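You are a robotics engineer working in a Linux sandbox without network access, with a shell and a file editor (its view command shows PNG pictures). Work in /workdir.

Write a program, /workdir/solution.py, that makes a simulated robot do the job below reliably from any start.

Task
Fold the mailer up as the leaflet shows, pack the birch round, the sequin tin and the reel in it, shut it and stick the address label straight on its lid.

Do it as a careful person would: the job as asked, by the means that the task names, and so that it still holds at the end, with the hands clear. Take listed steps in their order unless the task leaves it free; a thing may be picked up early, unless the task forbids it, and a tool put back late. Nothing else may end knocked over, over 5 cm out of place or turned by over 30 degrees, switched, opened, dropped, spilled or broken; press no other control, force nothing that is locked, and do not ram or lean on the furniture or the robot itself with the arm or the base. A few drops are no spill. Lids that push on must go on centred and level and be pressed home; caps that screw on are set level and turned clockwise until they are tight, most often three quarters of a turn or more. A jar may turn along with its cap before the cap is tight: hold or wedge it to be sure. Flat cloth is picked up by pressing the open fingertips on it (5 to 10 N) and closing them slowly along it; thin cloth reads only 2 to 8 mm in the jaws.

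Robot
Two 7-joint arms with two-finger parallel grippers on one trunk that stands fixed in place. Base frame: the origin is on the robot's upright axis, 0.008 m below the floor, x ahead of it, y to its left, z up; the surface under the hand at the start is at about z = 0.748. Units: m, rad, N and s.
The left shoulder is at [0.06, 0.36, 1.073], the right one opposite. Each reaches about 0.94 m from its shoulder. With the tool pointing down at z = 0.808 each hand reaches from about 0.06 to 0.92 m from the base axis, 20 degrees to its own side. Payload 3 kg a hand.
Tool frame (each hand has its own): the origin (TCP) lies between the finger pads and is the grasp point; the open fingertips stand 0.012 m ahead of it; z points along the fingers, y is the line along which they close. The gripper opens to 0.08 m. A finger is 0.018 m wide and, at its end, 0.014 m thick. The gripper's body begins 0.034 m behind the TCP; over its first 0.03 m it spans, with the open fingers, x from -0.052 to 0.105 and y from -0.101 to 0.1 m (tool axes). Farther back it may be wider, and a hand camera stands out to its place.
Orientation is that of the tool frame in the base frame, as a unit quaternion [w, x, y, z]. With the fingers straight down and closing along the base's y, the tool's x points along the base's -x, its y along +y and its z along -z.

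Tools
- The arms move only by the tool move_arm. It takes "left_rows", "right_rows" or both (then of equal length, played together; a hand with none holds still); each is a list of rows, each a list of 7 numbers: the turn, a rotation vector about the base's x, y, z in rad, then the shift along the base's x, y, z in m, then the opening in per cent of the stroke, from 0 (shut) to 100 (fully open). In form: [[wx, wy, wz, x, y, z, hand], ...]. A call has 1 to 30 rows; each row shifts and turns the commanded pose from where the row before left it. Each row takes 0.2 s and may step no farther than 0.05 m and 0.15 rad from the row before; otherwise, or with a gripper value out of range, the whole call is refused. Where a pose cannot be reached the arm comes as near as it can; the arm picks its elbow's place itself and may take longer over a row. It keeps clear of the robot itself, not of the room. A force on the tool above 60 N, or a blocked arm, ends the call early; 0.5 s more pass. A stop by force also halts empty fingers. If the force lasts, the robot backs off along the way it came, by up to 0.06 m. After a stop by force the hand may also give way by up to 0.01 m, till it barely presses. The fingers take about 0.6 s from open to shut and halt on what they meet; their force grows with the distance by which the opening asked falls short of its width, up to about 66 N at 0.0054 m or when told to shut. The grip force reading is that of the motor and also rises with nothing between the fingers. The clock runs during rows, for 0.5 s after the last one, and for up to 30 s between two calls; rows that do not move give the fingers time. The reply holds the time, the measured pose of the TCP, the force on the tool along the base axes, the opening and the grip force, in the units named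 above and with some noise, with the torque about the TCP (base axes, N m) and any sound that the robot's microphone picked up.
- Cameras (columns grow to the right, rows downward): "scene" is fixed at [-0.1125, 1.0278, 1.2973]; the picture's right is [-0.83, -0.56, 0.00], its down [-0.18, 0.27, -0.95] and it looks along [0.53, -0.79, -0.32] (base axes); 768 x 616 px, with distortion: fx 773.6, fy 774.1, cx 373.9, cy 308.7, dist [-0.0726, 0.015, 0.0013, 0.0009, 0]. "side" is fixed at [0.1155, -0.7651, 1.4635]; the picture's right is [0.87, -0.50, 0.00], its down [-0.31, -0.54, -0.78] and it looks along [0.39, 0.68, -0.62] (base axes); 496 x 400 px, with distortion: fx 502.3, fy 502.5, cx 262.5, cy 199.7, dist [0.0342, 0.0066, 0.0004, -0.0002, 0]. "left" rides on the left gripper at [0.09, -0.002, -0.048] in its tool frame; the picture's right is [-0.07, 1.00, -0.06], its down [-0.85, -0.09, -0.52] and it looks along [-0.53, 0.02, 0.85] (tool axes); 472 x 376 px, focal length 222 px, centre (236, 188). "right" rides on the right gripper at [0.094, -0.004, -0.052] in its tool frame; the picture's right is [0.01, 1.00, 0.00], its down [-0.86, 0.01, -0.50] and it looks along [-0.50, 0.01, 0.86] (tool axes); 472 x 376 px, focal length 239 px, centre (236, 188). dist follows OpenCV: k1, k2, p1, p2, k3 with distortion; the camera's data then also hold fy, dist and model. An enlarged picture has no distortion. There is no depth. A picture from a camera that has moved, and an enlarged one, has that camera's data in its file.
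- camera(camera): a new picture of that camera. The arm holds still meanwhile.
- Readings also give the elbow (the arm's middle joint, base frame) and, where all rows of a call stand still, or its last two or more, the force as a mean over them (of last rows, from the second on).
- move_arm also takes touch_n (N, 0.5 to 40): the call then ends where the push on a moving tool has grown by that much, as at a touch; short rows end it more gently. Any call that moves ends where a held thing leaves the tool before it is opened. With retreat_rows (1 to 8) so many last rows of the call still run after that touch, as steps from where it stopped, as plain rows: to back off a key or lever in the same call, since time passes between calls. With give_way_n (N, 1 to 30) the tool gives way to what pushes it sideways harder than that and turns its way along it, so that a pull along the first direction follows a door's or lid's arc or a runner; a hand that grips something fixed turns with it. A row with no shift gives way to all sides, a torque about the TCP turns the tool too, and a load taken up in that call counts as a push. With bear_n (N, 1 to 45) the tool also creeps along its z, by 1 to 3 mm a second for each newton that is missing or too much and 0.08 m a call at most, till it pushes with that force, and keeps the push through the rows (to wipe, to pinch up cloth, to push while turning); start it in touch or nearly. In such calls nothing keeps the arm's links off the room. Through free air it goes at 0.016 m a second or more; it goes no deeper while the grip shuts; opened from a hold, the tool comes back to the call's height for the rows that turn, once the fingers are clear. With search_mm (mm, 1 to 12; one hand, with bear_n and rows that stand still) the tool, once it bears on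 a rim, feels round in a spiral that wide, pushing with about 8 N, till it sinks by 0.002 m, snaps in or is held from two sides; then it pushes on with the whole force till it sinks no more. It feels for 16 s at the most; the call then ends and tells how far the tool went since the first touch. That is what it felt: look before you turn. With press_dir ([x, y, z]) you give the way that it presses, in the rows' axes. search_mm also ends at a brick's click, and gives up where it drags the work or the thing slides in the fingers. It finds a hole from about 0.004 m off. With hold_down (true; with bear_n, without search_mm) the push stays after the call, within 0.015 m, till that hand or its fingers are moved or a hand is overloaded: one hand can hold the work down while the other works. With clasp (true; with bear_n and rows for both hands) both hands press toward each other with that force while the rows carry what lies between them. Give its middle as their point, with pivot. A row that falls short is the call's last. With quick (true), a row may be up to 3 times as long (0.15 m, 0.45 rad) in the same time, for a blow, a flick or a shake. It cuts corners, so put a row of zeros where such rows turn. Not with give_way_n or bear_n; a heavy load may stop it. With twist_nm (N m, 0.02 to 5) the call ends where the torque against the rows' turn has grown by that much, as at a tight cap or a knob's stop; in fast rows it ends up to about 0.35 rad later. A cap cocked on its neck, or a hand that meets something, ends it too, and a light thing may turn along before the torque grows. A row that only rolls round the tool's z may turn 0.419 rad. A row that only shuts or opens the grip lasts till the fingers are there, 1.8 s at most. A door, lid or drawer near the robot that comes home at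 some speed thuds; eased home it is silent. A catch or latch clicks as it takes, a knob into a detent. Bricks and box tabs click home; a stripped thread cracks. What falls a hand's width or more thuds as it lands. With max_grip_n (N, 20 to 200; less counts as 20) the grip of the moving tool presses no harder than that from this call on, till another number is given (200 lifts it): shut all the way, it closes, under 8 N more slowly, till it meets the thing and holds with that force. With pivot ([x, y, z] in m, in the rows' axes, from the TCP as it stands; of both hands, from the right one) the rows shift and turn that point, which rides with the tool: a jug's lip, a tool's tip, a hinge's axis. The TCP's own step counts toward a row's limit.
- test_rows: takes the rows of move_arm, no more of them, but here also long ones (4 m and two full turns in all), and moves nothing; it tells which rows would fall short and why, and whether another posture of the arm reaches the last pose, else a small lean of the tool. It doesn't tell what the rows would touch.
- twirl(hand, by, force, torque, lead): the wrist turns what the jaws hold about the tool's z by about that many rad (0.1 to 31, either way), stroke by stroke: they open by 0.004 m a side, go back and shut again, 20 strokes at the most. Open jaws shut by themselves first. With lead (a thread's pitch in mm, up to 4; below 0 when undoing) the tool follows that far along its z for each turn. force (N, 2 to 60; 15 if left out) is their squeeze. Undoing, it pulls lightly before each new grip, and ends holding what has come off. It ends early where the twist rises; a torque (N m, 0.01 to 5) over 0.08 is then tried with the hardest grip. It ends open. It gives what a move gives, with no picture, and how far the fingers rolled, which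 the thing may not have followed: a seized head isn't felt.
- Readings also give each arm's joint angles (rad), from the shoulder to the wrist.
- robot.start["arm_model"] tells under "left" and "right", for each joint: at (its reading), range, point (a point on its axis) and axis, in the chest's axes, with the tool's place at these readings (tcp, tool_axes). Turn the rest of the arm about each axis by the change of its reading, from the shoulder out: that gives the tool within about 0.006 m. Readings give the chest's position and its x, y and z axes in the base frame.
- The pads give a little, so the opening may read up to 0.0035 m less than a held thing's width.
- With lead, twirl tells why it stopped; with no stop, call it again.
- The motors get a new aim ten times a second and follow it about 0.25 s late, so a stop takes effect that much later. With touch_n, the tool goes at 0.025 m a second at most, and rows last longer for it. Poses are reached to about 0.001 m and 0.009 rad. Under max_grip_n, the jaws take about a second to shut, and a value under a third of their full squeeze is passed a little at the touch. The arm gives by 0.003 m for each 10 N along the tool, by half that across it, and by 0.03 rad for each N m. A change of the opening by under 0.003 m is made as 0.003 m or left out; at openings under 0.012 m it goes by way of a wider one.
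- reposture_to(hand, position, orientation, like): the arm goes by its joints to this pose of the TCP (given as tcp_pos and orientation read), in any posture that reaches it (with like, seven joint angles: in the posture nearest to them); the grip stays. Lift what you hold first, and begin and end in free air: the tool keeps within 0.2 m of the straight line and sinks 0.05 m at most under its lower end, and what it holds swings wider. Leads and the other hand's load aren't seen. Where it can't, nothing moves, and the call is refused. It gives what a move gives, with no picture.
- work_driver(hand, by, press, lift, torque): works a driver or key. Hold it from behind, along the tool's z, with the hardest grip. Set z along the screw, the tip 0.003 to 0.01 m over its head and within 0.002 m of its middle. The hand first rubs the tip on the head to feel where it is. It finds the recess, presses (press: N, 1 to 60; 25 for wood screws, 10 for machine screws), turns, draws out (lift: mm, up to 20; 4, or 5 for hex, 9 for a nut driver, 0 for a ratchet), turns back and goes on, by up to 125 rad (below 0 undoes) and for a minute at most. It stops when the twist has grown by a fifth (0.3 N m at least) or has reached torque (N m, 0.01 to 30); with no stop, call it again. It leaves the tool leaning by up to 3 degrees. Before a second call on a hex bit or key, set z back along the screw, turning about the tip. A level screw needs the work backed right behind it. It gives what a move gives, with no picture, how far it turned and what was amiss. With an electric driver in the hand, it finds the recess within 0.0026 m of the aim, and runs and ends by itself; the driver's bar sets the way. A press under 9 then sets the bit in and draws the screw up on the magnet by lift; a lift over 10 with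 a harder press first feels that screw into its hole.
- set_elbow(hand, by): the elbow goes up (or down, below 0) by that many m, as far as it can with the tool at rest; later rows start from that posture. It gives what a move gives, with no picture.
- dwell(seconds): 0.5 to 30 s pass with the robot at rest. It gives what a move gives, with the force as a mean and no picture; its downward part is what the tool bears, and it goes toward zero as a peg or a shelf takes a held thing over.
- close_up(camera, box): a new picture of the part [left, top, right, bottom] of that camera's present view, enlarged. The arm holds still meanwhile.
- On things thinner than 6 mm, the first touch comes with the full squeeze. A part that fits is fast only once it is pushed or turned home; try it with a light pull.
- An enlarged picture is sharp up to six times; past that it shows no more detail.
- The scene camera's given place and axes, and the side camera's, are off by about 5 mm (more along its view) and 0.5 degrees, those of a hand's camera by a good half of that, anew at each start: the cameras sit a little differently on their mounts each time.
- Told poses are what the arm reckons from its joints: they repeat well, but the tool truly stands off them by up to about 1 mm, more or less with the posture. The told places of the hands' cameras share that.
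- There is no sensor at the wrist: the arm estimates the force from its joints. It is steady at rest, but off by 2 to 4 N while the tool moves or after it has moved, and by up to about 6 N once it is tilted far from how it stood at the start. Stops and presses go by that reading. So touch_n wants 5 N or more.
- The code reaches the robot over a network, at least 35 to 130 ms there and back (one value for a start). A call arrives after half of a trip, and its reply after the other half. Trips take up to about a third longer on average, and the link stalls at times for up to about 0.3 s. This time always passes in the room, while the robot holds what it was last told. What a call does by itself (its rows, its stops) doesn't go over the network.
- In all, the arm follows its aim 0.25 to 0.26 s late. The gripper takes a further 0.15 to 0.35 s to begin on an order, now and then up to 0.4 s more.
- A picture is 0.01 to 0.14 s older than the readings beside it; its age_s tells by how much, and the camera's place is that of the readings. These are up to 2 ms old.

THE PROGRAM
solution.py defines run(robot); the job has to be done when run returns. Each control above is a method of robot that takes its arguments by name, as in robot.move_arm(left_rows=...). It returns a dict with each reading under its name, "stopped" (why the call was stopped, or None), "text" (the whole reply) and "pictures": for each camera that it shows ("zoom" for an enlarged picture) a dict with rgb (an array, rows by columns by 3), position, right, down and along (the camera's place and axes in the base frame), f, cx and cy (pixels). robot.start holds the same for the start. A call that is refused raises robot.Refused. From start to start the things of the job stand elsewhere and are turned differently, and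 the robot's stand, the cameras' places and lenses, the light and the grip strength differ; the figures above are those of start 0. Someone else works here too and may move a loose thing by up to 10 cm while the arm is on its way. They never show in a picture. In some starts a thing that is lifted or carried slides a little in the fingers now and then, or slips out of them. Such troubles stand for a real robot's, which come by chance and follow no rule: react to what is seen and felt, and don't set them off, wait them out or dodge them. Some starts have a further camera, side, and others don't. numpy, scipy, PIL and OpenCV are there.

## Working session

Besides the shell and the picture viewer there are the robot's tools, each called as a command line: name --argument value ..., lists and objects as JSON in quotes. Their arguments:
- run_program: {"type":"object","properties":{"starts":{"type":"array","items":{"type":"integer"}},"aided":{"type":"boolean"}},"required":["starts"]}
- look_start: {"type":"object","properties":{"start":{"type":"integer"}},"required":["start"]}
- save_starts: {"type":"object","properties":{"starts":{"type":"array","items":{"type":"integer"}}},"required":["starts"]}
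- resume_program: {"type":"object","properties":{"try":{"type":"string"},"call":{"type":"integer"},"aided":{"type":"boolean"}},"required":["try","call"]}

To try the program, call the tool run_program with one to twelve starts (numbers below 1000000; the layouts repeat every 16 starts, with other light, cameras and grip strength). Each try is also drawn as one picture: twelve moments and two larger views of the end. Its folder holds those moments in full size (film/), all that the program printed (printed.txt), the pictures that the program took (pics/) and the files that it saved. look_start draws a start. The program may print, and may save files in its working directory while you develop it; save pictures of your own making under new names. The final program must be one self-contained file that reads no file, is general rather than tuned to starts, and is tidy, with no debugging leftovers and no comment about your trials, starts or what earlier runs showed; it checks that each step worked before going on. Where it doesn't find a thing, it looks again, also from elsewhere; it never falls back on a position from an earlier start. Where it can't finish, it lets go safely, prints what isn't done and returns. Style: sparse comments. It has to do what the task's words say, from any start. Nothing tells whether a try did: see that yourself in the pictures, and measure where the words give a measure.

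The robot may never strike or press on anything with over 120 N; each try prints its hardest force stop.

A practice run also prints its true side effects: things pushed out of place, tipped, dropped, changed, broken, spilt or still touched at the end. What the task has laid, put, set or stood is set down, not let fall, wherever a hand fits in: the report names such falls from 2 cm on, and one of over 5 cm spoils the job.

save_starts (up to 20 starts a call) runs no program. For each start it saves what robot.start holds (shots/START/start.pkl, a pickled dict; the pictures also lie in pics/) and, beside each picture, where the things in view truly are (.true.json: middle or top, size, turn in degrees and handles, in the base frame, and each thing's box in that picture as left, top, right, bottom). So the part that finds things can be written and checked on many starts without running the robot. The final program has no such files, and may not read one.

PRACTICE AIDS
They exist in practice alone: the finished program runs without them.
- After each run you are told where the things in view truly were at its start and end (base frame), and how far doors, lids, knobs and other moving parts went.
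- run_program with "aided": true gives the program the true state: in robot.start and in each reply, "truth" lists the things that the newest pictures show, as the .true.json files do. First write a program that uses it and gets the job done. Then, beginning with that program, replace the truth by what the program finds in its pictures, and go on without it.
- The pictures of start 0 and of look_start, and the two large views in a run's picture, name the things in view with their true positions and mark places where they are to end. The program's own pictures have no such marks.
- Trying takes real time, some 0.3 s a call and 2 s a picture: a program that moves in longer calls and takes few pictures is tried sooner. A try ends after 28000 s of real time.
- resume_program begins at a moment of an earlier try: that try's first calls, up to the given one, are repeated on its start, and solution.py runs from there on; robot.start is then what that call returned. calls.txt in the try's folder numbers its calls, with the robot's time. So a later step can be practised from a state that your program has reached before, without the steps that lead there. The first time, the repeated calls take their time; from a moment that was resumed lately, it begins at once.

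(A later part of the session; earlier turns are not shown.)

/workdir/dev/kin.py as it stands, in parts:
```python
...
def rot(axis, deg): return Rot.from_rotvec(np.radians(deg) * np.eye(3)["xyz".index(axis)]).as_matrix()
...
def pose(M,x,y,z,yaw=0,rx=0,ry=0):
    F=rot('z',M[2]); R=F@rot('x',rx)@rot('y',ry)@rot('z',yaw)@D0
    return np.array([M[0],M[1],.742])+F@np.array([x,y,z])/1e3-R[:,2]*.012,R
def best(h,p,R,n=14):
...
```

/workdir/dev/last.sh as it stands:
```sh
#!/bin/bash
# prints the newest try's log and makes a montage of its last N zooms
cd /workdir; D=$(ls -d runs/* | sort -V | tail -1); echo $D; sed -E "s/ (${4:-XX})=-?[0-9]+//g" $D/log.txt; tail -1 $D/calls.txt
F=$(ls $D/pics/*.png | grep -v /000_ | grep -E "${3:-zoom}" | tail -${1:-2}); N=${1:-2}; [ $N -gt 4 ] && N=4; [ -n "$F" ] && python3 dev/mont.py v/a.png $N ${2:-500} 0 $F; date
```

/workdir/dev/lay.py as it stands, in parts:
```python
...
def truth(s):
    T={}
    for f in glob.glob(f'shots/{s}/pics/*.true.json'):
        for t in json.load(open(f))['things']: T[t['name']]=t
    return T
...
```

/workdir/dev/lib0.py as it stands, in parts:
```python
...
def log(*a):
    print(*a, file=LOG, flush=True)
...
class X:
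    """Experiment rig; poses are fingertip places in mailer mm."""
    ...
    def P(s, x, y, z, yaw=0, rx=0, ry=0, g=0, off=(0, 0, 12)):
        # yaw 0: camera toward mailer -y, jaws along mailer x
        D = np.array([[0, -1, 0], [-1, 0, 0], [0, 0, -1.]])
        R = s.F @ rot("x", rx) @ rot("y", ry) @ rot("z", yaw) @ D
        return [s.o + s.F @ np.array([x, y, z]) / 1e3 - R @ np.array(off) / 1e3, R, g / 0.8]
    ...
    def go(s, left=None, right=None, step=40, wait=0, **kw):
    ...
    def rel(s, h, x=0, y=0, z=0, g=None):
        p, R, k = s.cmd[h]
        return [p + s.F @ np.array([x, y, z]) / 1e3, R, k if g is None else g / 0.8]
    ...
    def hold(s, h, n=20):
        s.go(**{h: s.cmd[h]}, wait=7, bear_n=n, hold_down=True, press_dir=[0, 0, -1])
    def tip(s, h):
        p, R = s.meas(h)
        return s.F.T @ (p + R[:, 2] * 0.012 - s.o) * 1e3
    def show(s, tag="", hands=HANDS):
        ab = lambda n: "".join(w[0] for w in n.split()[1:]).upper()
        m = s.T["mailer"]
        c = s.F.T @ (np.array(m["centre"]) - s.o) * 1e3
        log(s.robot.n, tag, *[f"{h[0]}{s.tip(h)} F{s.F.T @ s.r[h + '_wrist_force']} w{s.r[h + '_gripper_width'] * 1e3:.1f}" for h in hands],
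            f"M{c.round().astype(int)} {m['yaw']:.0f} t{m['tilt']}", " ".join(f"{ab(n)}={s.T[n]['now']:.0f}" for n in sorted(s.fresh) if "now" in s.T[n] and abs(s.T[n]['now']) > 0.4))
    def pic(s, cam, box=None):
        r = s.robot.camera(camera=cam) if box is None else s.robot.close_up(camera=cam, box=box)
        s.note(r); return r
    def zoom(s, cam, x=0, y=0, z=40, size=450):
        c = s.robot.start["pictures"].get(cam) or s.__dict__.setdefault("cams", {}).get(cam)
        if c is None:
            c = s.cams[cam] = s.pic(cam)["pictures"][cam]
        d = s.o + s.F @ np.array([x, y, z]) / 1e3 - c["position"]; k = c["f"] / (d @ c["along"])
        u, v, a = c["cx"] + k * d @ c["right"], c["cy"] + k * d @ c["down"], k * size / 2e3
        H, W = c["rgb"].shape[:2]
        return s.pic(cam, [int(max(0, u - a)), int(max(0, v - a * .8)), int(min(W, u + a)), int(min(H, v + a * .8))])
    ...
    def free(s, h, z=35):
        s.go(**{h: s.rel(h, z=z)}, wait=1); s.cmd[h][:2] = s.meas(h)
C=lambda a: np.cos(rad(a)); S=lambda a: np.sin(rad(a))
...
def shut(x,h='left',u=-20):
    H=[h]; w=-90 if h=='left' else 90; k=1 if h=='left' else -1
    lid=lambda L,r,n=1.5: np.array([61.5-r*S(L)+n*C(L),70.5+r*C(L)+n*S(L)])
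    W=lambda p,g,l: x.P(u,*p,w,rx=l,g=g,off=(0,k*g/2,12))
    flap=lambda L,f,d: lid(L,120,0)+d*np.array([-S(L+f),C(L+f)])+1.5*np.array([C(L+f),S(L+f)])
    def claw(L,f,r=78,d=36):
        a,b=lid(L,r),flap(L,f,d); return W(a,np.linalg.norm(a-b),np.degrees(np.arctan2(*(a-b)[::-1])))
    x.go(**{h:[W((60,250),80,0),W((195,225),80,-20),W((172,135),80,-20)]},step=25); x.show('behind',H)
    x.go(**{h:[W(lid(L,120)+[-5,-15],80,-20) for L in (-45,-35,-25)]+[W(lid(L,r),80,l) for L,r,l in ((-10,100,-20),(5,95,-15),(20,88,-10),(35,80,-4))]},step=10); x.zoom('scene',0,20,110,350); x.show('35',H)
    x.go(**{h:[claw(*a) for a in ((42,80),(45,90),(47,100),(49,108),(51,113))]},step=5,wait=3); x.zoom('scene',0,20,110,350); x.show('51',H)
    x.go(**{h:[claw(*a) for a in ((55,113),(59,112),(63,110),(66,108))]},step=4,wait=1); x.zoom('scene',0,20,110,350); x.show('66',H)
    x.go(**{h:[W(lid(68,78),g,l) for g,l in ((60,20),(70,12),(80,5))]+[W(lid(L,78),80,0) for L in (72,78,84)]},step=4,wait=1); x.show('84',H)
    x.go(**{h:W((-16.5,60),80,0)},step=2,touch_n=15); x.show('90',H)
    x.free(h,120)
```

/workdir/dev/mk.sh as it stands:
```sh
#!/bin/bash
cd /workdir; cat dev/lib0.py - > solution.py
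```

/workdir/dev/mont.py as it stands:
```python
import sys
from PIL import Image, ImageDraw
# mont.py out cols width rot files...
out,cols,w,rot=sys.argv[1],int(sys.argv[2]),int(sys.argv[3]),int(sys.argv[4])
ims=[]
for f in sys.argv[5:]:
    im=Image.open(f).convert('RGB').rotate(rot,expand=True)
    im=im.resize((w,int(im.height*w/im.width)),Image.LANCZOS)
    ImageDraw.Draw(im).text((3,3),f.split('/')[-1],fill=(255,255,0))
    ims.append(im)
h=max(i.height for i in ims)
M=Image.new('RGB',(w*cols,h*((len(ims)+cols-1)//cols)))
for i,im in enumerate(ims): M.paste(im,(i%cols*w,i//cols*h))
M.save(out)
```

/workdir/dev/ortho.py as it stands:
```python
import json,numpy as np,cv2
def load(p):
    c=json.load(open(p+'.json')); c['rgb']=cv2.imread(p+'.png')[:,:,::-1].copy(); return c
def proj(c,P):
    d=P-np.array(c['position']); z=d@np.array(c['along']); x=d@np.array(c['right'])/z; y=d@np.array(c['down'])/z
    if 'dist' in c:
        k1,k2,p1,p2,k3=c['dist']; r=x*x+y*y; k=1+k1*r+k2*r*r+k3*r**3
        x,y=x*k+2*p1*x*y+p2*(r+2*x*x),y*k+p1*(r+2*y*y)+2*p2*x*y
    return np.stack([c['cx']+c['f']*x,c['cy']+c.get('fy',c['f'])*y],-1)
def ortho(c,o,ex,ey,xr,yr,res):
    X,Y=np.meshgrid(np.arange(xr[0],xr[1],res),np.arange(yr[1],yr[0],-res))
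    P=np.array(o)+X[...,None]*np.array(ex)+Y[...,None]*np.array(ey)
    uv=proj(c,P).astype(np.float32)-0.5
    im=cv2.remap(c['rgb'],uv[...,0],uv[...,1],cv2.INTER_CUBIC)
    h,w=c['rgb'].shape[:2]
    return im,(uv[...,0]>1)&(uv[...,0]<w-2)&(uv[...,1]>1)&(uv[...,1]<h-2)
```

```bash
cd /workdir && dev/last.sh 5 400 zoom 'LFE|LBE|LIW|LOW|LWT|RBE|RFE|RIW|ROW'
```

```text
runs/048_start10
4 grip l[-294.9   32.4   14.9] F[-0.4 -0.4  2. ] w52.0 M[0 0 1] -86 t0 BW=89 FW=90 LLW=93
6 down l[-41.9 -19.4  14.5] F[ 0.1 -0.2  2.8] w52.0 M[0 0 1] -86 t0 BW=89 FW=90
8 up l[-42.2 -30.2 114.3] F[ 0.7 -1.3  1.5] w60.8 M[0 0 1] -86 t0 BW=89 FW=90 LLW=93 L=-47 RWT=83
11 grip l[-258.1  104.9   15.4] F[ 0.2 -1.2  2.5] w46.0 M[0 0 1] -86 t0 BW=89 LLW=93 L=-47
13 down l[ 44.7 -23.9  14.2] F[-1.  -0.9  1.5] w46.0 M[0 0 1] -86 t0 BW=89 FW=90 RWT=83
15 up l[ 46.1 -31.6 115.2] F[0.7 1.  1.3] w54.8 M[0 0 1] -86 t0 BW=89 FW=90 L=-47 RLW=93 RWT=83
18 grip l[-181.6  146.4   15.9] F[ 0.3 -0.2  1.2] w42.8 M[2 0 1] -87 t0 BW=90 LLW=93 L=-49
20 down l[ 3.8 11.6 25.6] F[ 0.1 -1.8  2.3] w42.8 M[2 0 1] -87 t0 BW=90 FW=90 RWT=83
22 up l[  2.1 -30.2 114.2] F[ 0.5 -1.3  1.3] w51.6 M[2 0 1] -87 t0 BW=90 FW=90 RWT=83
27 held l[-150.1  -30.3  250.9] F[ 1.8 -0.3  1.9] w79.6 r[101.4   0.2  70.8] F[ 0.7 -1.2 14.2] w60.0 M[2 0 1] -87 t0 BW=90 FW=90 LLW=93 L=-48 RLW=93 RWT=83
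28 behind l[-20.6 133.8 149.3] F[ 1.1 -0.9  2.2] w79.6 M[2 0 1] -87 t0 BW=90 LLW=93 L=-48 RLW=93 RWT=83 TF=81
30 35 l[-22.8 -20.9 150.6] F[-13.9  -4.2  35.3] w80.0 M[-15 -47   6] -62 t3 BW=91 LLW=93 L=0 RLW=51 RWT=82 TF=100
   STOP stopped in row 3 (left hand): the force on the tool passed its limit at 72 N (the readings are from after the stop); the commanded pose is now the mea
32 51 l[-24.5 -13.6 150.3] F[-1.9  0.1  0.6] w72.8 M[-15 -47   2] -62 t1 BW=91 LLW=93 L=-4 RLW=50 RWT=82 TF=86
34 66 l[-13.7 -32.7 111.1] F[11.1 -1.6 45.3] w63.2 M[-18 -57  24] -68 t22 FW=90 LLW=93 L=63 RLW=-15 RWT=82 TF=104
   STOP stopped in row 14 (left hand): the force on the tool passed its limit at 70 N (the readings are from after the stop); the commanded pose is now the me
35 84 l[-17.4 -44.3 112.8] F[0.3 0.6 5.4] w80.0 M[-20 -68  28] -72 t26 FW=83 LLW=92 L=66 RLW=-30 RWT=78 TF=87
36 90 l[-16.2 -45.7 113.5] F[ 1.  -2.   5.4] w79.6 M[-20 -68  28] -72 t26 FW=83 LLW=92 L=65 RLW=-30 RWT=78 TF=87
39 end l[-16.2 -45.4 232.7] F[ 1.5 -1.4  1. ] w80.0 r[100.9  -0.  166.8] F[-2.6  2.2 -1.3] w60.4 M[-15 -75   1] -63 t0 BW=88 LLW=92 L=23 RLW=-5 RWT=78 TF=70
234 664.4 s close_up
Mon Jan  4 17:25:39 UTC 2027
```

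View /workdir/v/a.png

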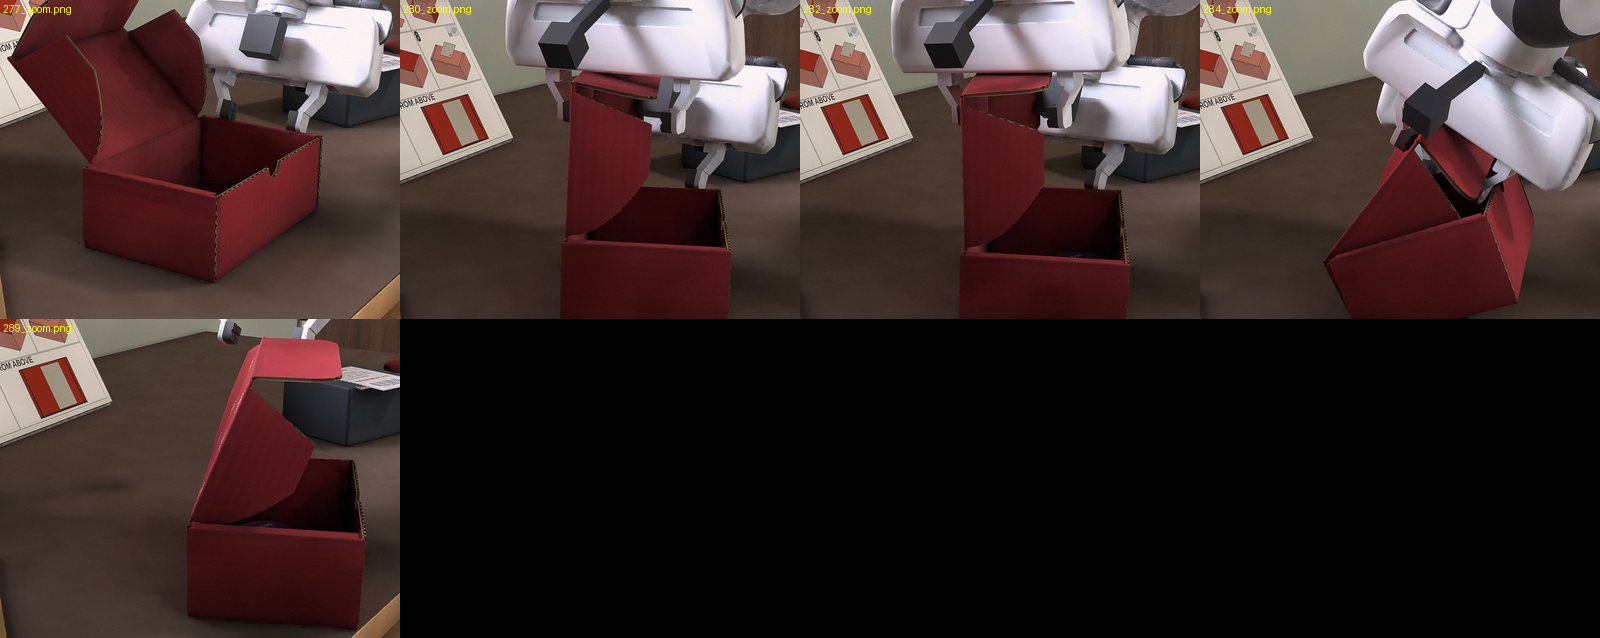

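```bash
cd /workdir && python3 - <<'E'
s=open('dev/lib0.py').read()
s=s.replace("x.show('35',H)","x.show('35',H); assert np.linalg.norm(x.r[h+'_wrist_force'])<15")
open('dev/lib0.py','w').write(s)
E
dev/mk.sh <<'E'
def run(robot):
    x=X(robot); P=x.P; R=['right']; L=['left']
    x.go(left=P(-150,-30,250,-90,g=80)); x.go(right=[P(104,0,140,90,ry=43,g=60),P(101,0,80,90,ry=43,g=60)],step=20); x.hold('right',20); x.zoom('scene',0,20,60,350); x.show('held')
    try: shut(x,u=-10)
    except AssertionError: pass
    x.free('right',100); x.zoom('scene',0,20,60,350); x.show('end')
E
```

```text
(no output)
```

resume_program --try "048_start10" --call 217 --aided true

```text
start 10: the program ran to its end; ended at 666 s after 17 calls; force stops 0; side effects: none; picture: runs/049_start10/film.png
truly, at the start (base frame, m): mailer middle [0.479, -0.068, 0.743], turned -87.0 degrees; birch round middle [0.449, 0.339, 0.758], turned 166.0 degrees; mailer inside top [0.483, -0.068, 0.745], turned -87.0 degrees; sequin tin middle [0.525, 0.308, 0.758], turned 34.0 degrees; reel middle [0.572, 0.235, 0.759], turned 80.0 degrees; address label middle [0.481, -0.391, 0.817], turned -106.0 degrees; mailer right outer wall middle [0.486, -0.201, 0.743], turned to 0.0 degrees (shut 90.0, open 0.0); mailer right wall top middle [0.489, -0.238, 0.743], turned to 0.0 degrees (shut 90.0, open 0.0); mailer right inner wall middle [0.491, -0.276, 0.743], turned to 0.0 degrees (shut 90.0, open 0.0); mailer right back ear middle [0.58, -0.185, 0.743], turned to 0.0 degrees (shut 90.0, open 0.0); label feeder middle [0.506, -0.399, 0.779], turned -106.0 degrees; mailer right front ear middle [0.391, -0.196, 0.743], turned to -0.0 degrees (shut 90.0, open 0.0); mailer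 back wall middle [0.575, -0.062, 0.743], turned to -0.0 degrees (shut 90.0, open 0.0); mailer right lid wing middle [0.676, -0.169, 0.743], turned to 0.0 degrees (shut 90.0, open 0.0); goods board middle [0.512, 0.303, 0.746], turned -132.0 degrees; mailer front wall middle [0.383, -0.073, 0.743], turned to 0.0 degrees (shut 90.0, open 0.0)
truly, at the end (base frame, m): mailer middle [0.438, 0.041, 0.743], turned -87.0 degrees; birch round middle [0.417, 0.083, 0.752], turned -176.0 degrees; mailer inside top [0.442, 0.041, 0.745], turned -87.0 degrees; sequin tin middle [0.415, -0.008, 0.753], turned 52.0 degrees; reel middle [0.451, 0.041, 0.753], turned 100.0 degrees; address label middle [0.481, -0.391, 0.817], turned -106.0 degrees; mailer right wall top middle [0.443, -0.054, 0.813], turned to 82.5 degrees (shut 90.0, open 0.0); mailer right lid wing middle [0.444, -0.045, 0.784], turned to 92.6 degrees (shut 90.0, open 0.0); mailer right inner wall middle [0.443, -0.05, 0.779], turned to 96.8 degrees (shut 90.0, open 0.0); mailer right outer wall middle [0.443, -0.057, 0.778], turned to 89.6 degrees (shut 90.0, open 0.0); mailer right front ear middle [0.409, -0.055, 0.776], turned to 89.6 degrees (shut 90.0, open 0.0); mailer lid middle [0.439, 0.041, 0.81], turned to 91.5 degrees (shut 90.0, open 0.0); mailer front wall middle [0.377, 0.038, 0.777], turned to 89.8 degrees (shut 90.0, open 0.0); mailer tuck flap middle [0.38, 0.038, 0.777], turned to 88.1 degrees (shut 90.0, open 0.0); mailer left wall top middle [0.434, 0.136, 0.812], turned to 88.4 degrees (shut 90.0, open 0.0); mailer back wall middle [0.499, 0.044, 0.778], turned to 90.6 degrees (shut 90.0, open 0.0)
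truly, parts that move: mailer right outer wall turns from 90 (shut) to 0 (open) degrees: 0 at the start, 0 to 90.4 on the way, 89.6 at the end; mailer right wall top turns from 90 (shut) to 0 (open) degrees: 0 at the start, 0 to 82.7 on the way, 82.5 at the end; mailer right inner wall turns from 90 (shut) to 0 (open) degrees: 0 at the start, 0 to 96.8 on the way, 96.8 at the end; mailer right back ear turns from 90 (shut) to 0 (open) degrees: 0 at the start, 0 to 90 on the way, 89.6 at the end; mailer right front ear turns from 90 (shut) to 0 (open) degrees: -0 at the start, -0 to 90.3 on the way, 89.6 at the end; mailer back wall turns from 90 (shut) to 0 (open) degrees: -0 at the start, -0 to 90.6 on the way, 90.6 at the end; mailer right lid wing turns from 90 (shut) to 0 (open) degrees: 0 at the start, 0 to 92.7 on the way, 92.6 at the end; mailer front wall turns from 90 (shut) to 0 (open) degrees: 0 at the start, 0 to 90 on the way, 89.8 at the end
```

```bash
cd /workdir && dev/last.sh 5 400 zoom 'LFE|LBE|LIW|LOW|LWT|RBE|RFE|RIW|ROW'
```

```text
runs/049_start10
5 held l[-149.4  -29.6  250.5] F[ 0.8 -0.6  1.5] w79.6 r[102.9   1.2  66.5] F[ 4.3  0.2 18.6] w60.4 M[0 0 1] -87 t0 BW=90 FW=90 LLW=93 L=-48 RLW=93 RWT=83
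6 behind l[ -8.8 134.8 149.5] F[ 1.  -0.8  2.2] w79.6 M[0 0 1] -87 t0 BW=90 LLW=93 L=-48 RLW=93 RWT=83 TF=81
8 35 l[ -9.3 -22.5 140.5] F[0.4 0.7 2.2] w80.0 M[0 0 1] -87 t0 LLW=93 L=35 RLW=93 RWT=83 TF=85
10 51 l[ -9.1 -20.1 117.7] F[0.4 0.3 1.6] w45.2 M[0 0 1] -87 t0 FW=90 LLW=93 L=50 RLW=93 RWT=83 TF=112
12 66 l[ -8.4 -30.4  94.4] F[ 1.1 -1.1  2.9] w48.4 M[0 0 1] -87 t0 FW=90 LLW=93 L=65 RLW=93 RWT=83 TF=108
13 84 l[ -8.7 -55.3  81.4] F[-0.2 -1.3  3.5] w79.6 M[0 0 1] -87 t0 FW=90 LLW=93 L=82 RLW=93 RWT=83 TF=97
14 90 l[ -8.3 -56.5  68.7] F[-1.3 -3.2  4.4] w79.6 M[0 0 1] -87 t0 FW=90 L=92 RLW=93 RWT=83 TF=88
17 end l[ -8.8 -55.8 188.2] F[1.3 0.3 1.8] w79.6 r[101.8   0.1 157.1] F[ 0.3  2.8 -3.6] w60.4 M[0 0 1] -87 t0 FW=90 L=92 RLW=93 RWT=82 TF=88
234 665.6 s close_up
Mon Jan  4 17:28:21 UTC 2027
```

View /workdir/v/a.png

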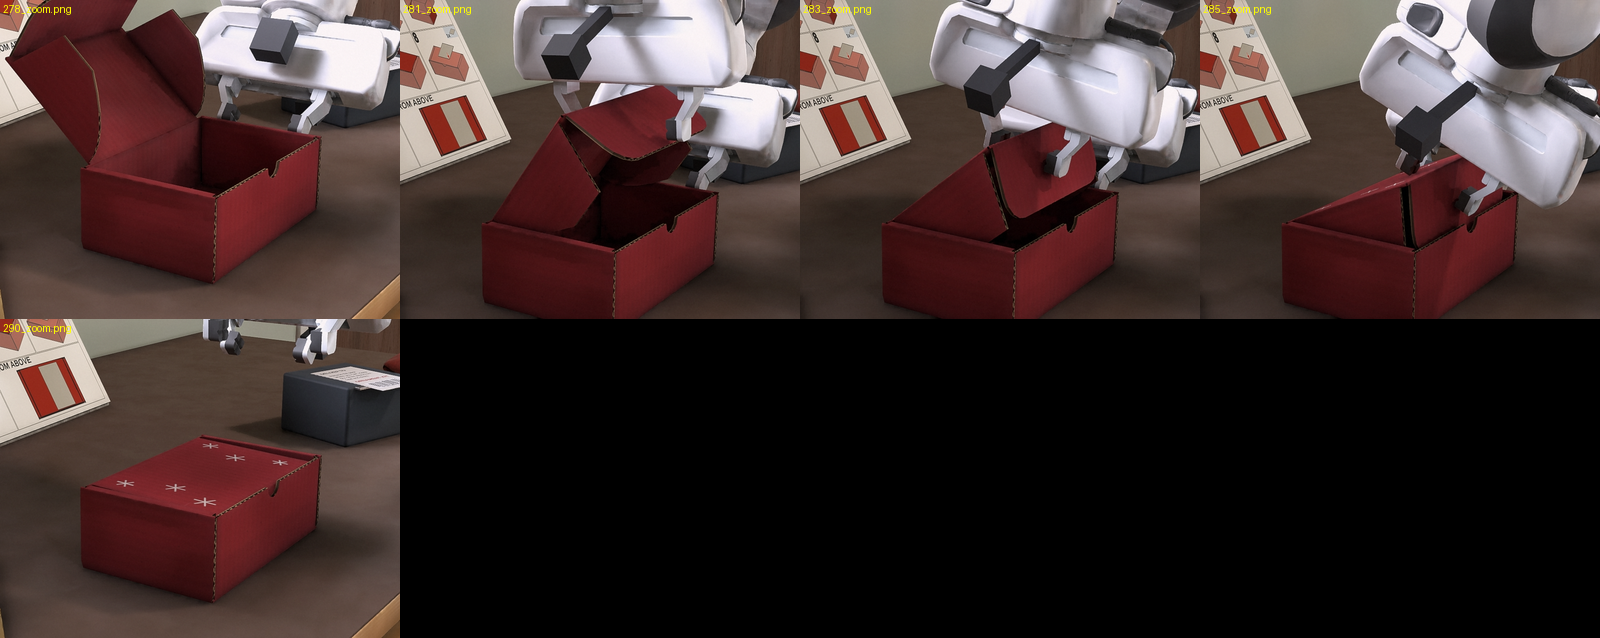

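```bash
cd /workdir && python3 - <<'E'
import sys; sys.path.insert(0,'dev')
from lay import truth
from kin import *
np.set_printoptions(precision=2,suppress=True,linewidth=200)
print(AM['right']['range'])
for s in range(16):
    if s==8: continue
    T=truth(s); l=T.get('address label'); f=T.get('label feeder')
    if not l: print(s,'none'); continue
    if s==0: print(l,f)
    d=rot('z',l['yaw'])[:,1]; e=np.array(l['centre'])-d*.05
    o=''
    if f: q=rot('z',l['yaw']).T@(np.array(l['centre'])-f['centre'])*1e3; o=f"{q[:2].round()} {f['size']}"
    print(s,l['centre'],l['yaw'],l['size'],o)
    if s in (0,3,7,10,13,14):
      for tilt in (35,50):
        for w in (90,-90):
            p,R=pose((*l['centre'][:2],l['yaw']),0,-45,75,w,rx=tilt); b=best('right',p,R,6)
            print('     ',tilt,w,b[0][1] if b else None)
E
```

```text
[[-2.86234, 2.86234], [-1.72788, 1.72788], [-2.86234, 2.86234], [0.10472, 3.03687], [-2.86234, 2.86234], [-0.57596, 3.12414], [-3.64774, 2.07694]]
{'name': 'address label', 'centre': [0.499, -0.47, 0.823], 'size': [0.076, 0.114, 0.0], 'yaw': -100.0, 'tilt': 0, 'foot_top_z': [0.822, 0.824]} None
0 [0.499, -0.47, 0.823] -100.0 [0.076, 0.114, 0.0] 
      35 90 [-1.81  0.66  1.21  2.68 -2.52  0.42  0.25]
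      35 -90 [-1.71  0.54  1.16  2.65 -2.61  0.35 -2.7 ]
      50 90 None
      50 -90 None
1 [0.444, -0.402, 0.821] -96.0 [0.076, 0.114, 0.0] 
2 [0.453, -0.46, 0.823] -82.0 [0.076, 0.114, 0.0] 
3 [0.517, -0.366, 0.817] -85.0 [0.076, 0.114, 0.0] 
      35 90 None
      35 -90 [-1.49  0.57  1.15  2.64 -2.6   0.33 -2.76]
      50 90 None
      50 -90 None
4 [0.462, -0.363, 0.808] -97.0 [0.076, 0.114, 0.0] [ -1. -25.] [0.12, 0.118, 0.075]
5 [0.646, -0.224, 0.824] -59.0 [0.076, 0.114, 0.0] 
6 [0.594, -0.47, 0.821] -65.0 [0.076, 0.114, 0.0] [ -0. -26.] [0.12, 0.118, 0.075]
7 [0.413, -0.544, 0.81] -115.0 [0.076, 0.114, 0.0] 
      35 90 None
      35 -90 None
      50 90 None
      50 -90 None
9 [0.596, -0.401, 0.819] -68.0 [0.076, 0.114, 0.0] 
10 [0.481, -0.391, 0.817] -106.0 [0.076, 0.114, 0.0] [ -1. -26.] [0.12, 0.118, 0.075]
      35 90 [-0.48  0.1   0.39  2.71 -2.67  0.3   1.25]
      35 -90 [-0.36  0.1   0.27  2.71 -2.68  0.3  -1.87]
      50 90 None
      50 -90 [-0.04  0.07  0.06  2.85 -2.78  0.67 -1.68]
11 [0.644, -0.348, 0.82] -66.0 [0.076, 0.114, 0.0] 
12 [0.518, -0.225, 0.807] -84.0 [0.076, 0.114, 0.0] 
13 [0.479, -0.455, 0.822] -86.0 [0.076, 0.114, 0.0] [  0. -26.] [0.12, 0.118, 0.075]
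      35 90 None
      35 -90 [-1.9   0.73  1.17  2.68 -2.58  0.27 -3.18]
      50 90 None
      50 -90 None
14 [0.511, -0.43, 0.807] -84.0 [0.076, 0.114, 0.0] 
      35 90 None
      35 -90 None
      50 90 [-0.16  0.14 -0.08  2.75  2.68  0.64  1.73]
      50 -90 None
15 [0.629, -0.325, 0.81] -79.0 [0.076, 0.114, 0.0] 
```

```bash
cd /workdir && dev/mk.sh <<'E'
def run(robot):
    x=X(robot,o=[0.481,-0.391,0.742],yaw=-106); P=x.P; R=['right']; L=['left']; h='right'
    def sh(t):
        l=x.T['address label']; log(x.robot.n,t,x.tip(h),x.r['right_wrist_force'],x.r['right_gripper_width'],x.r['right_joint angles'],x.F.T@(np.array(l['centre'])-x.o)*1e3,l['yaw'],l['tilt'],l['foot_top_z'])
    x.go(left=[x.rel('left',z=60),x.rel('left',x=-350,y=-100,z=60)])
    x.go(right=[x.rel(h,z=60),P(0,0,220,90,g=40)]); x.pic('right'); sh('look')
    T=35; s=11
    W=lambda y,z,g,t=T: P(0,y,z,90,rx=t,g=g,off=(0,g/2,12))
    y,z=-57+s*S(T),75-s*C(T)
    x.go(right=[W(-90,160,50,0),W(y-15,110,50)],step=20); sh('tilt')
    x.go(right=[W(y-15,z,50),W(y-1,z,50)],step=5); x.zoom('scene',0,-30,80,220); sh('at')
    x.go(right=[W(y,z,g) for g in range(47,13,-3)],wait=2); x.zoom('scene',0,-30,80,220); sh('half')
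    x.go(right=[W(y,z,0)],step=3,wait=5,max_grip_n=30); x.zoom('scene',0,-30,80,220); sh('shut')
    x.go(right=[W(y+5,z+30,0)],step=5); x.zoom('scene',0,-30,80,220); sh('up1')
    x.go(right=[W(y+20,z+70,0)],step=5); x.zoom('scene',0,-30,100,220); sh('up2')
    x.go(right=[W(y+30,z+150,0)],step=8); x.zoom('scene',0,0,160,260); sh('up3'); x.pic('right')
E
```

```text
(no output)
```

resume_program --try "049_start10" --call 234 --aided true

```text
start 10: the program ran to its end; ended at 695 s after 18 calls; force stops 0; side effects: post label is still touched; picture: runs/050_start10/film.png
truly, at the start (base frame, m): mailer middle [0.479, -0.068, 0.743], turned -87.0 degrees; birch round middle [0.449, 0.339, 0.758], turned 166.0 degrees; mailer inside top [0.483, -0.068, 0.745], turned -87.0 degrees; sequin tin middle [0.525, 0.308, 0.758], turned 34.0 degrees; reel middle [0.572, 0.235, 0.759], turned 80.0 degrees; address label middle [0.481, -0.391, 0.817], turned -106.0 degrees; mailer right outer wall middle [0.486, -0.201, 0.743], turned to 0.0 degrees (shut 90.0, open 0.0); mailer right wall top middle [0.489, -0.238, 0.743], turned to 0.0 degrees (shut 90.0, open 0.0); mailer right inner wall middle [0.491, -0.276, 0.743], turned to 0.0 degrees (shut 90.0, open 0.0); mailer right back ear middle [0.58, -0.185, 0.743], turned to 0.0 degrees (shut 90.0, open 0.0); label feeder middle [0.506, -0.399, 0.779], turned -106.0 degrees; mailer right front ear middle [0.391, -0.196, 0.743], turned to -0.0 degrees (shut 90.0, open 0.0); mailer back wall middle [0.575, -0.062, 0.743], turned to -0.0 degrees (shut 90.0, open 0.0); mailer right lid wing middle [0.676, -0.169, 0.743], turned to 0.0 degrees (shut 90.0, open 0.0); goods board middle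 [0.512, 0.303, 0.746], turned -132.0 degrees; mailer front wall middle [0.383, -0.073, 0.743], turned to 0.0 degrees (shut 90.0, open 0.0)
truly, at the end (base frame, m): mailer middle [0.438, 0.041, 0.743], turned -87.0 degrees; birch round middle [0.417, 0.083, 0.752], turned -176.0 degrees; mailer inside top [0.442, 0.041, 0.745], turned -87.0 degrees; sequin tin middle [0.415, -0.008, 0.753], turned 52.0 degrees; reel middle [0.451, 0.041, 0.753], turned 100.0 degrees; address label middle [0.484, -0.392, 0.913], turned -106.0 degrees; label feeder middle [0.506, -0.399, 0.779], turned -106.0 degrees; goods board middle [0.512, 0.303, 0.746], turned -132.0 degrees; mailer left wall top middle [0.434, 0.136, 0.812], turned to 88.4 degrees (shut 90.0, open 0.0); mailer left outer wall middle [0.434, 0.14, 0.778], turned to 89.6 degrees (shut 90.0, open 0.0); mailer left inner wall middle [0.434, 0.132, 0.778], turned to 91.0 degrees (shut 90.0, open 0.0); mailer right wall top middle [0.443, -0.054, 0.813], turned to 82.5 degrees (shut 90.0, open 0.0); mailer right outer wall middle [0.443, -0.057, 0.778], turned to 89.6 degrees (shut 90.0, open 0.0); mailer right inner wall middle [0.443, -0.05, 0.779], turned to 96.8 degrees (shut 90.0, open 0.0); mailer lid middle [0.439, 0.041, 0.81], turned to 91.5 degrees (shut 90.0, open 0.0); mailer front wall middle [0.377, 0.038, 0.777], turned to 89.8 degrees (shut 90.0, open 0.0)
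truly, parts that move: mailer right outer wall turns from 90 (shut) to 0 (open) degrees: 0 at the start, 0 to 90.4 on the way, 89.6 at the end; mailer right wall top turns from 90 (shut) to 0 (open) degrees: 0 at the start, 0 to 82.7 on the way, 82.5 at the end; mailer right inner wall turns from 90 (shut) to 0 (open) degrees: 0 at the start, 0 to 96.8 on the way, 96.8 at the end; mailer right back ear turns from 90 (shut) to 0 (open) degrees: 0 at the start, 0 to 90 on the way, 89.6 at the end; mailer right front ear turns from 90 (shut) to 0 (open) degrees: -0 at the start, -0 to -0 on the way, -0 at the end; mailer back wall turns from 90 (shut) to 0 (open) degrees: -0 at the start, -0 to 90.6 on the way, 90.6 at the end; mailer right lid wing turns from 90 (shut) to 0 (open) degrees: 0 at the start, 0 to 92.6 on the way, 92.6 at the end; mailer front wall turns from 90 (shut) to 0 (open) degrees: 0 at the start, 0 to 90 on the way, 89.8 at the end
```

```bash
cd /workdir && dev/last.sh 8 400 'zoom|right'
```

```text
runs/050_start10
3 look [  0.3  -0.2 220.8] [0.1, 0.9, -0.9] 0.0404 [-0.246, -0.239, 0.176, 2.608, 0.059, 0.768, -1.408] [ 0.  0. 75.] -106.0 0 [0.816, 0.818]
4 tilt [ -0.6 -45.6 124.6] [0.2, -0.8, -1.1] 0.0504 [1.04, -0.278, -1.272, 2.813, -2.293, 0.33, 0.641] [ 0.  0. 75.] -106.0 0 [0.816, 0.818]
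7 at [ -0.7 -31.5  80.5] [0.3, 0.7, -1.2] 0.0504 [1.644, -0.349, -1.876, 2.742, -2.431, 0.449, 0.737] [ 0.  0. 75.] -106.0 0 [0.816, 0.818]
   STOP stopped in row 14 (right hand): the held thing left the tool; the commanded pose is now the measured one
9 half [  0.3 -45.1  74.1] [-0.8, -1.2, 0.4] 0.014 [1.611, -0.37, -1.84, 2.793, -2.496, 0.524, 0.798] [ 0.  0. 76.] -106.0 0 [0.817, 0.82]
11 shut [  0.1 -49.   72.3] [2.7, -3.3, 24.9] 0.0088 [1.609, -0.375, -1.841, 2.8, -2.496, 0.525, 0.796] [ 0.  0. 76.] -106.0 0 [0.816, 0.819]
13 up1 [  0.1 -41.9  97.8] [7.0, -1.6, 1.2] 0.0008 [1.44, -0.241, -1.639, 2.777, -2.431, 0.38, 0.819] [ 0.5  5.4 89. ] -106.0 0 [0.817, 0.844]
15 up2 [  0.9 -30.1 136.3] [1.2, 1.5, -0.8] 0.0 [0.967, -0.232, -1.201, 2.77, -2.244, 0.267, 0.614] [  1.1  10.7 108. ] -106.0 36 [0.817, 0.883]
17 up3 [  0.4 -20.5 216.7] [2.3, 0.1, -1.2] 0.0 [0.569, -0.517, -0.834, 2.871, -1.627, 0.351, -0.093] [  0.1   3.2 171. ] -106.0 63 [0.863, 0.963]
252 694.5 s camera
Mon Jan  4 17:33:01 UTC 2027
```

View /workdir/v/a.png

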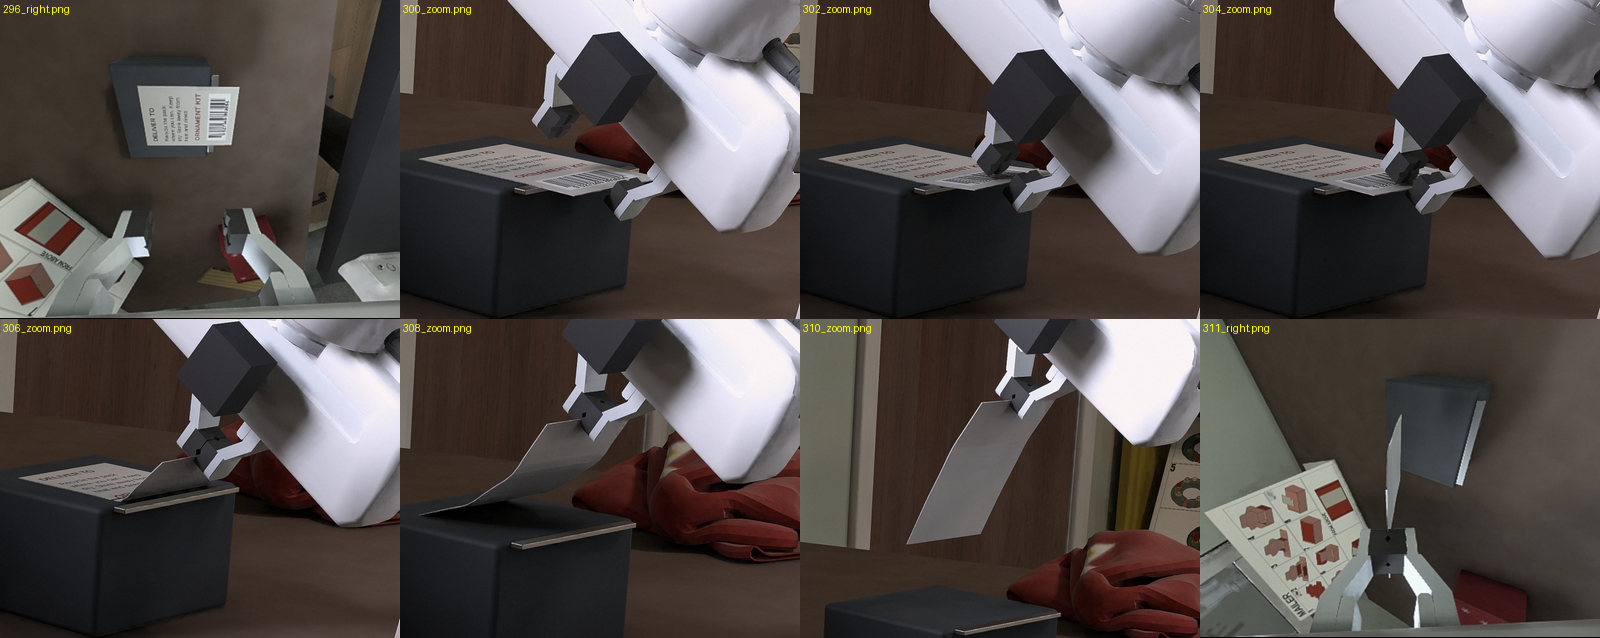

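```bash
cd /workdir && dev/mk.sh <<'E'
def run(robot):
    x=X(robot,o=[0.438,0.041,0.742],yaw=-87); P=x.P; R=['right']; L=['left']; h='right'; x.cmd[h][2]=0
    def sh(t):
        x.zoom('scene',20,0,95,240); l=x.T['address label']; log(x.robot.n,t,x.tip(h),x.r['right_wrist_force'],x.r['right_gripper_width'],x.r['right_joint angles'],x.F.T@(np.array(l['centre'])-x.o)*1e3,l['yaw'],l['tilt'],l['foot_top_z'],x.T['mailer']['centre'])
    T=35; W=lambda y,z,g=0,t=T: P(20,y,z,90,rx=t,g=g,off=(0,g/2,12))
    x.go(right=[W(14,215)],step=15,wait=5)
    x.go(right=[W(14,172)],step=6,wait=4); sh('above')
    x.go(right=[W(14,167)]+[W(58-r*C(a),72+r*S(a),0,t) for a,r,t in ((55,105,40),(45,105,45),(35,104.5,45))],step=4,wait=2); sh('35')
    x.go(right=[W(58-r*C(a),72+r*S(a),0,t) for a,r,t in ((25,104,45),(15,103,45),(7,101,45))],step=4,wait=2); sh('7')
    x.go(right=[W(-42,84,g,45) for g in range(4,41,4)],wait=3); sh('open')
    x.go(right=[W(-60,84,40,45)],step=3,wait=3); sh('back')
    x.go(right=[W(-90,84,40,45)],step=3,wait=3); sh('back')
    x.go(right=[W(-90,150,40,45)],step=10,wait=3); sh('up')
E
```

```text
(no output)
```

resume_program --try "050_start10" --call 252 --aided true

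```text
start 10: the program ran to its end; ended at 727 s after 17 calls; force stops 0; side effects: none; picture: runs/051_start10/film.png
truly, at the start (base frame, m): mailer middle [0.479, -0.068, 0.743], turned -87.0 degrees; birch round middle [0.449, 0.339, 0.758], turned 166.0 degrees; mailer inside top [0.483, -0.068, 0.745], turned -87.0 degrees; sequin tin middle [0.525, 0.308, 0.758], turned 34.0 degrees; reel middle [0.572, 0.235, 0.759], turned 80.0 degrees; address label middle [0.481, -0.391, 0.817], turned -106.0 degrees; mailer right outer wall middle [0.486, -0.201, 0.743], turned to 0.0 degrees (shut 90.0, open 0.0); mailer right wall top middle [0.489, -0.238, 0.743], turned to 0.0 degrees (shut 90.0, open 0.0); mailer right inner wall middle [0.491, -0.276, 0.743], turned to 0.0 degrees (shut 90.0, open 0.0); mailer right back ear middle [0.58, -0.185, 0.743], turned to 0.0 degrees (shut 90.0, open 0.0); label feeder middle [0.506, -0.399, 0.779], turned -106.0 degrees; mailer right front ear middle [0.391, -0.196, 0.743], turned to -0.0 degrees (shut 90.0, open 0.0); mailer back wall middle [0.575, -0.062, 0.743], turned to -0.0 degrees (shut 90.0, open 0.0); mailer right lid wing middle [0.676, -0.169, 0.743], turned to 0.0 degrees (shut 90.0, open 0.0); goods board middle [0.512, 0.303, 0.746], turned -132.0 degrees; mailer front wall middle [0.383, -0.073, 0.743], turned to 0.0 degrees (shut 90.0, open 0.0)
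truly, at the end (base frame, m): mailer middle [0.442, 0.041, 0.743], turned -87.0 degrees; address label middle [0.444, 0.021, 0.812], turned -87.0 degrees; mailer lid middle [0.443, 0.041, 0.811], turned to 90.9 degrees (shut 90.0, open 0.0); mailer front wall middle [0.38, 0.039, 0.777], turned to 89.7 degrees (shut 90.0, open 0.0); mailer tuck flap middle [0.383, 0.039, 0.778], turned to 88.8 degrees (shut 90.0, open 0.0); mailer right wall top middle [0.446, -0.054, 0.813], turned to 82.5 degrees (shut 90.0, open 0.0); mailer right front ear middle [0.412, -0.055, 0.777], turned to 89.6 degrees (shut 90.0, open 0.0); mailer right lid wing middle [0.447, -0.044, 0.785], turned to 92.6 degrees (shut 90.0, open 0.0); mailer right inner wall middle [0.446, -0.05, 0.779], turned to 96.9 degrees (shut 90.0, open 0.0); mailer left wall top middle [0.438, 0.137, 0.812], turned to 88.4 degrees (shut 90.0, open 0.0); mailer right outer wall middle [0.446, -0.057, 0.778], turned to 89.6 degrees (shut 90.0, open 0.0); mailer left front ear middle [0.404, 0.135, 0.777], turned to 89.5 degrees (shut 90.0, open 0.0); mailer left lid wing middle [0.439, 0.127, 0.785], turned to 92.7 degrees (shut 90.0, open 0.0); mailer left inner wall middle [0.438, 0.133, 0.778], turned to 91.0 degrees (shut 90.0, open 0.0); mailer left outer wall middle [0.438, 0.14, 0.778], turned to 89.6 degrees (shut 90.0, open 0.0); mailer back wall middle [0.503, 0.044, 0.778], turned to 90.6 degrees (shut 90.0, open 0.0)
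truly, parts that move: mailer right outer wall turns from 90 (shut) to 0 (open) degrees: 0 at the start, 0 to 89.6 on the way, 89.6 at the end; mailer right wall top turns from 90 (shut) to 0 (open) degrees: 0 at the start, 0 to 82.5 on the way, 82.5 at the end; mailer right inner wall turns from 90 (shut) to 0 (open) degrees: 0 at the start, 0 to 96.9 on the way, 96.9 at the end; mailer right back ear turns from 90 (shut) to 0 (open) degrees: 0 at the start, 0 to 0 on the way, 0 at the end; mailer right front ear turns from 90 (shut) to 0 (open) degrees: -0 at the start, -0 to 89.6 on the way, 89.6 at the end; mailer back wall turns from 90 (shut) to 0 (open) degrees: -0 at the start, -0 to 90.7 on the way, 90.6 at the end; mailer right lid wing turns from 90 (shut) to 0 (open) degrees: 0 at the start, 0 to 92.6 on the way, 92.6 at the end; mailer front wall turns from 90 (shut) to 0 (open) degrees: 0 at the start, 0 to 89.8 on the way, 89.7 at the end
```

```bash
cd /workdir && dev/last.sh 7 400 'zoom'
```

```text
runs/051_start10
5 above [ 19.6  14.3 174.2] [2.2, 1.6, -0.9] 0.0 [1.07, 0.14, -0.288, 2.395, -1.213, 0.386, 0.26] [ 20.  38. 128.] -87.0 63 [0.82, 0.92] [0.438, 0.041, 0.743]
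7 35 [ 19.6 -27.7 133.3] [2.4, 0.5, -0.2] 0.0 [1.255, 0.19, -0.353, 2.447, -1.653, 0.511, 0.81] [ 20.8  13.9 104. ] -87.0 35 [0.813, 0.88] [0.438, 0.041, 0.743]
9 7 [ 20.4 -43.2  89.5] [0.9, -4.8, 9.5] 0.0 [1.262, 0.297, -0.319, 2.433, -1.763, 0.529, 1.0] [21.3  4.9 81. ] -87.0 3 [0.811, 0.836] [0.438, 0.041, 0.743]
11 open [ 19.9 -27.7  98.8] [2.7, -0.1, -2.7] 0.04 [1.239, 0.291, -0.33, 2.412, -1.728, 0.504, 0.925] [20.4  7.9 80. ] -87.0 2 [0.812, 0.832] [0.442, 0.041, 0.743]
13 back [ 20.1 -45.5  98.7] [3.4, 1.2, -0.7] 0.04 [1.257, 0.265, -0.312, 2.447, -1.714, 0.531, 0.939] [20.3  4.9 70. ] -87.0 2 [0.811, 0.814] [0.442, 0.041, 0.743]
15 back [ 20.6 -75.6  99. ] [2.8, 0.2, -1.0] 0.04 [1.286, 0.225, -0.279, 2.505, -1.684, 0.574, 0.958] [20.3  4.9 70. ] -87.0 2 [0.811, 0.814] [0.442, 0.041, 0.743]
17 up [ 20.7 -76.2 164.8] [3.7, 0.3, -1.4] 0.04 [1.276, 0.026, -0.265, 2.564, -1.52, 0.616, 0.721] [20.3  4.9 70. ] -87.0 2 [0.811, 0.814] [0.442, 0.041, 0.743]
269 726.6 s close_up
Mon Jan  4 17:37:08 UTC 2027
```

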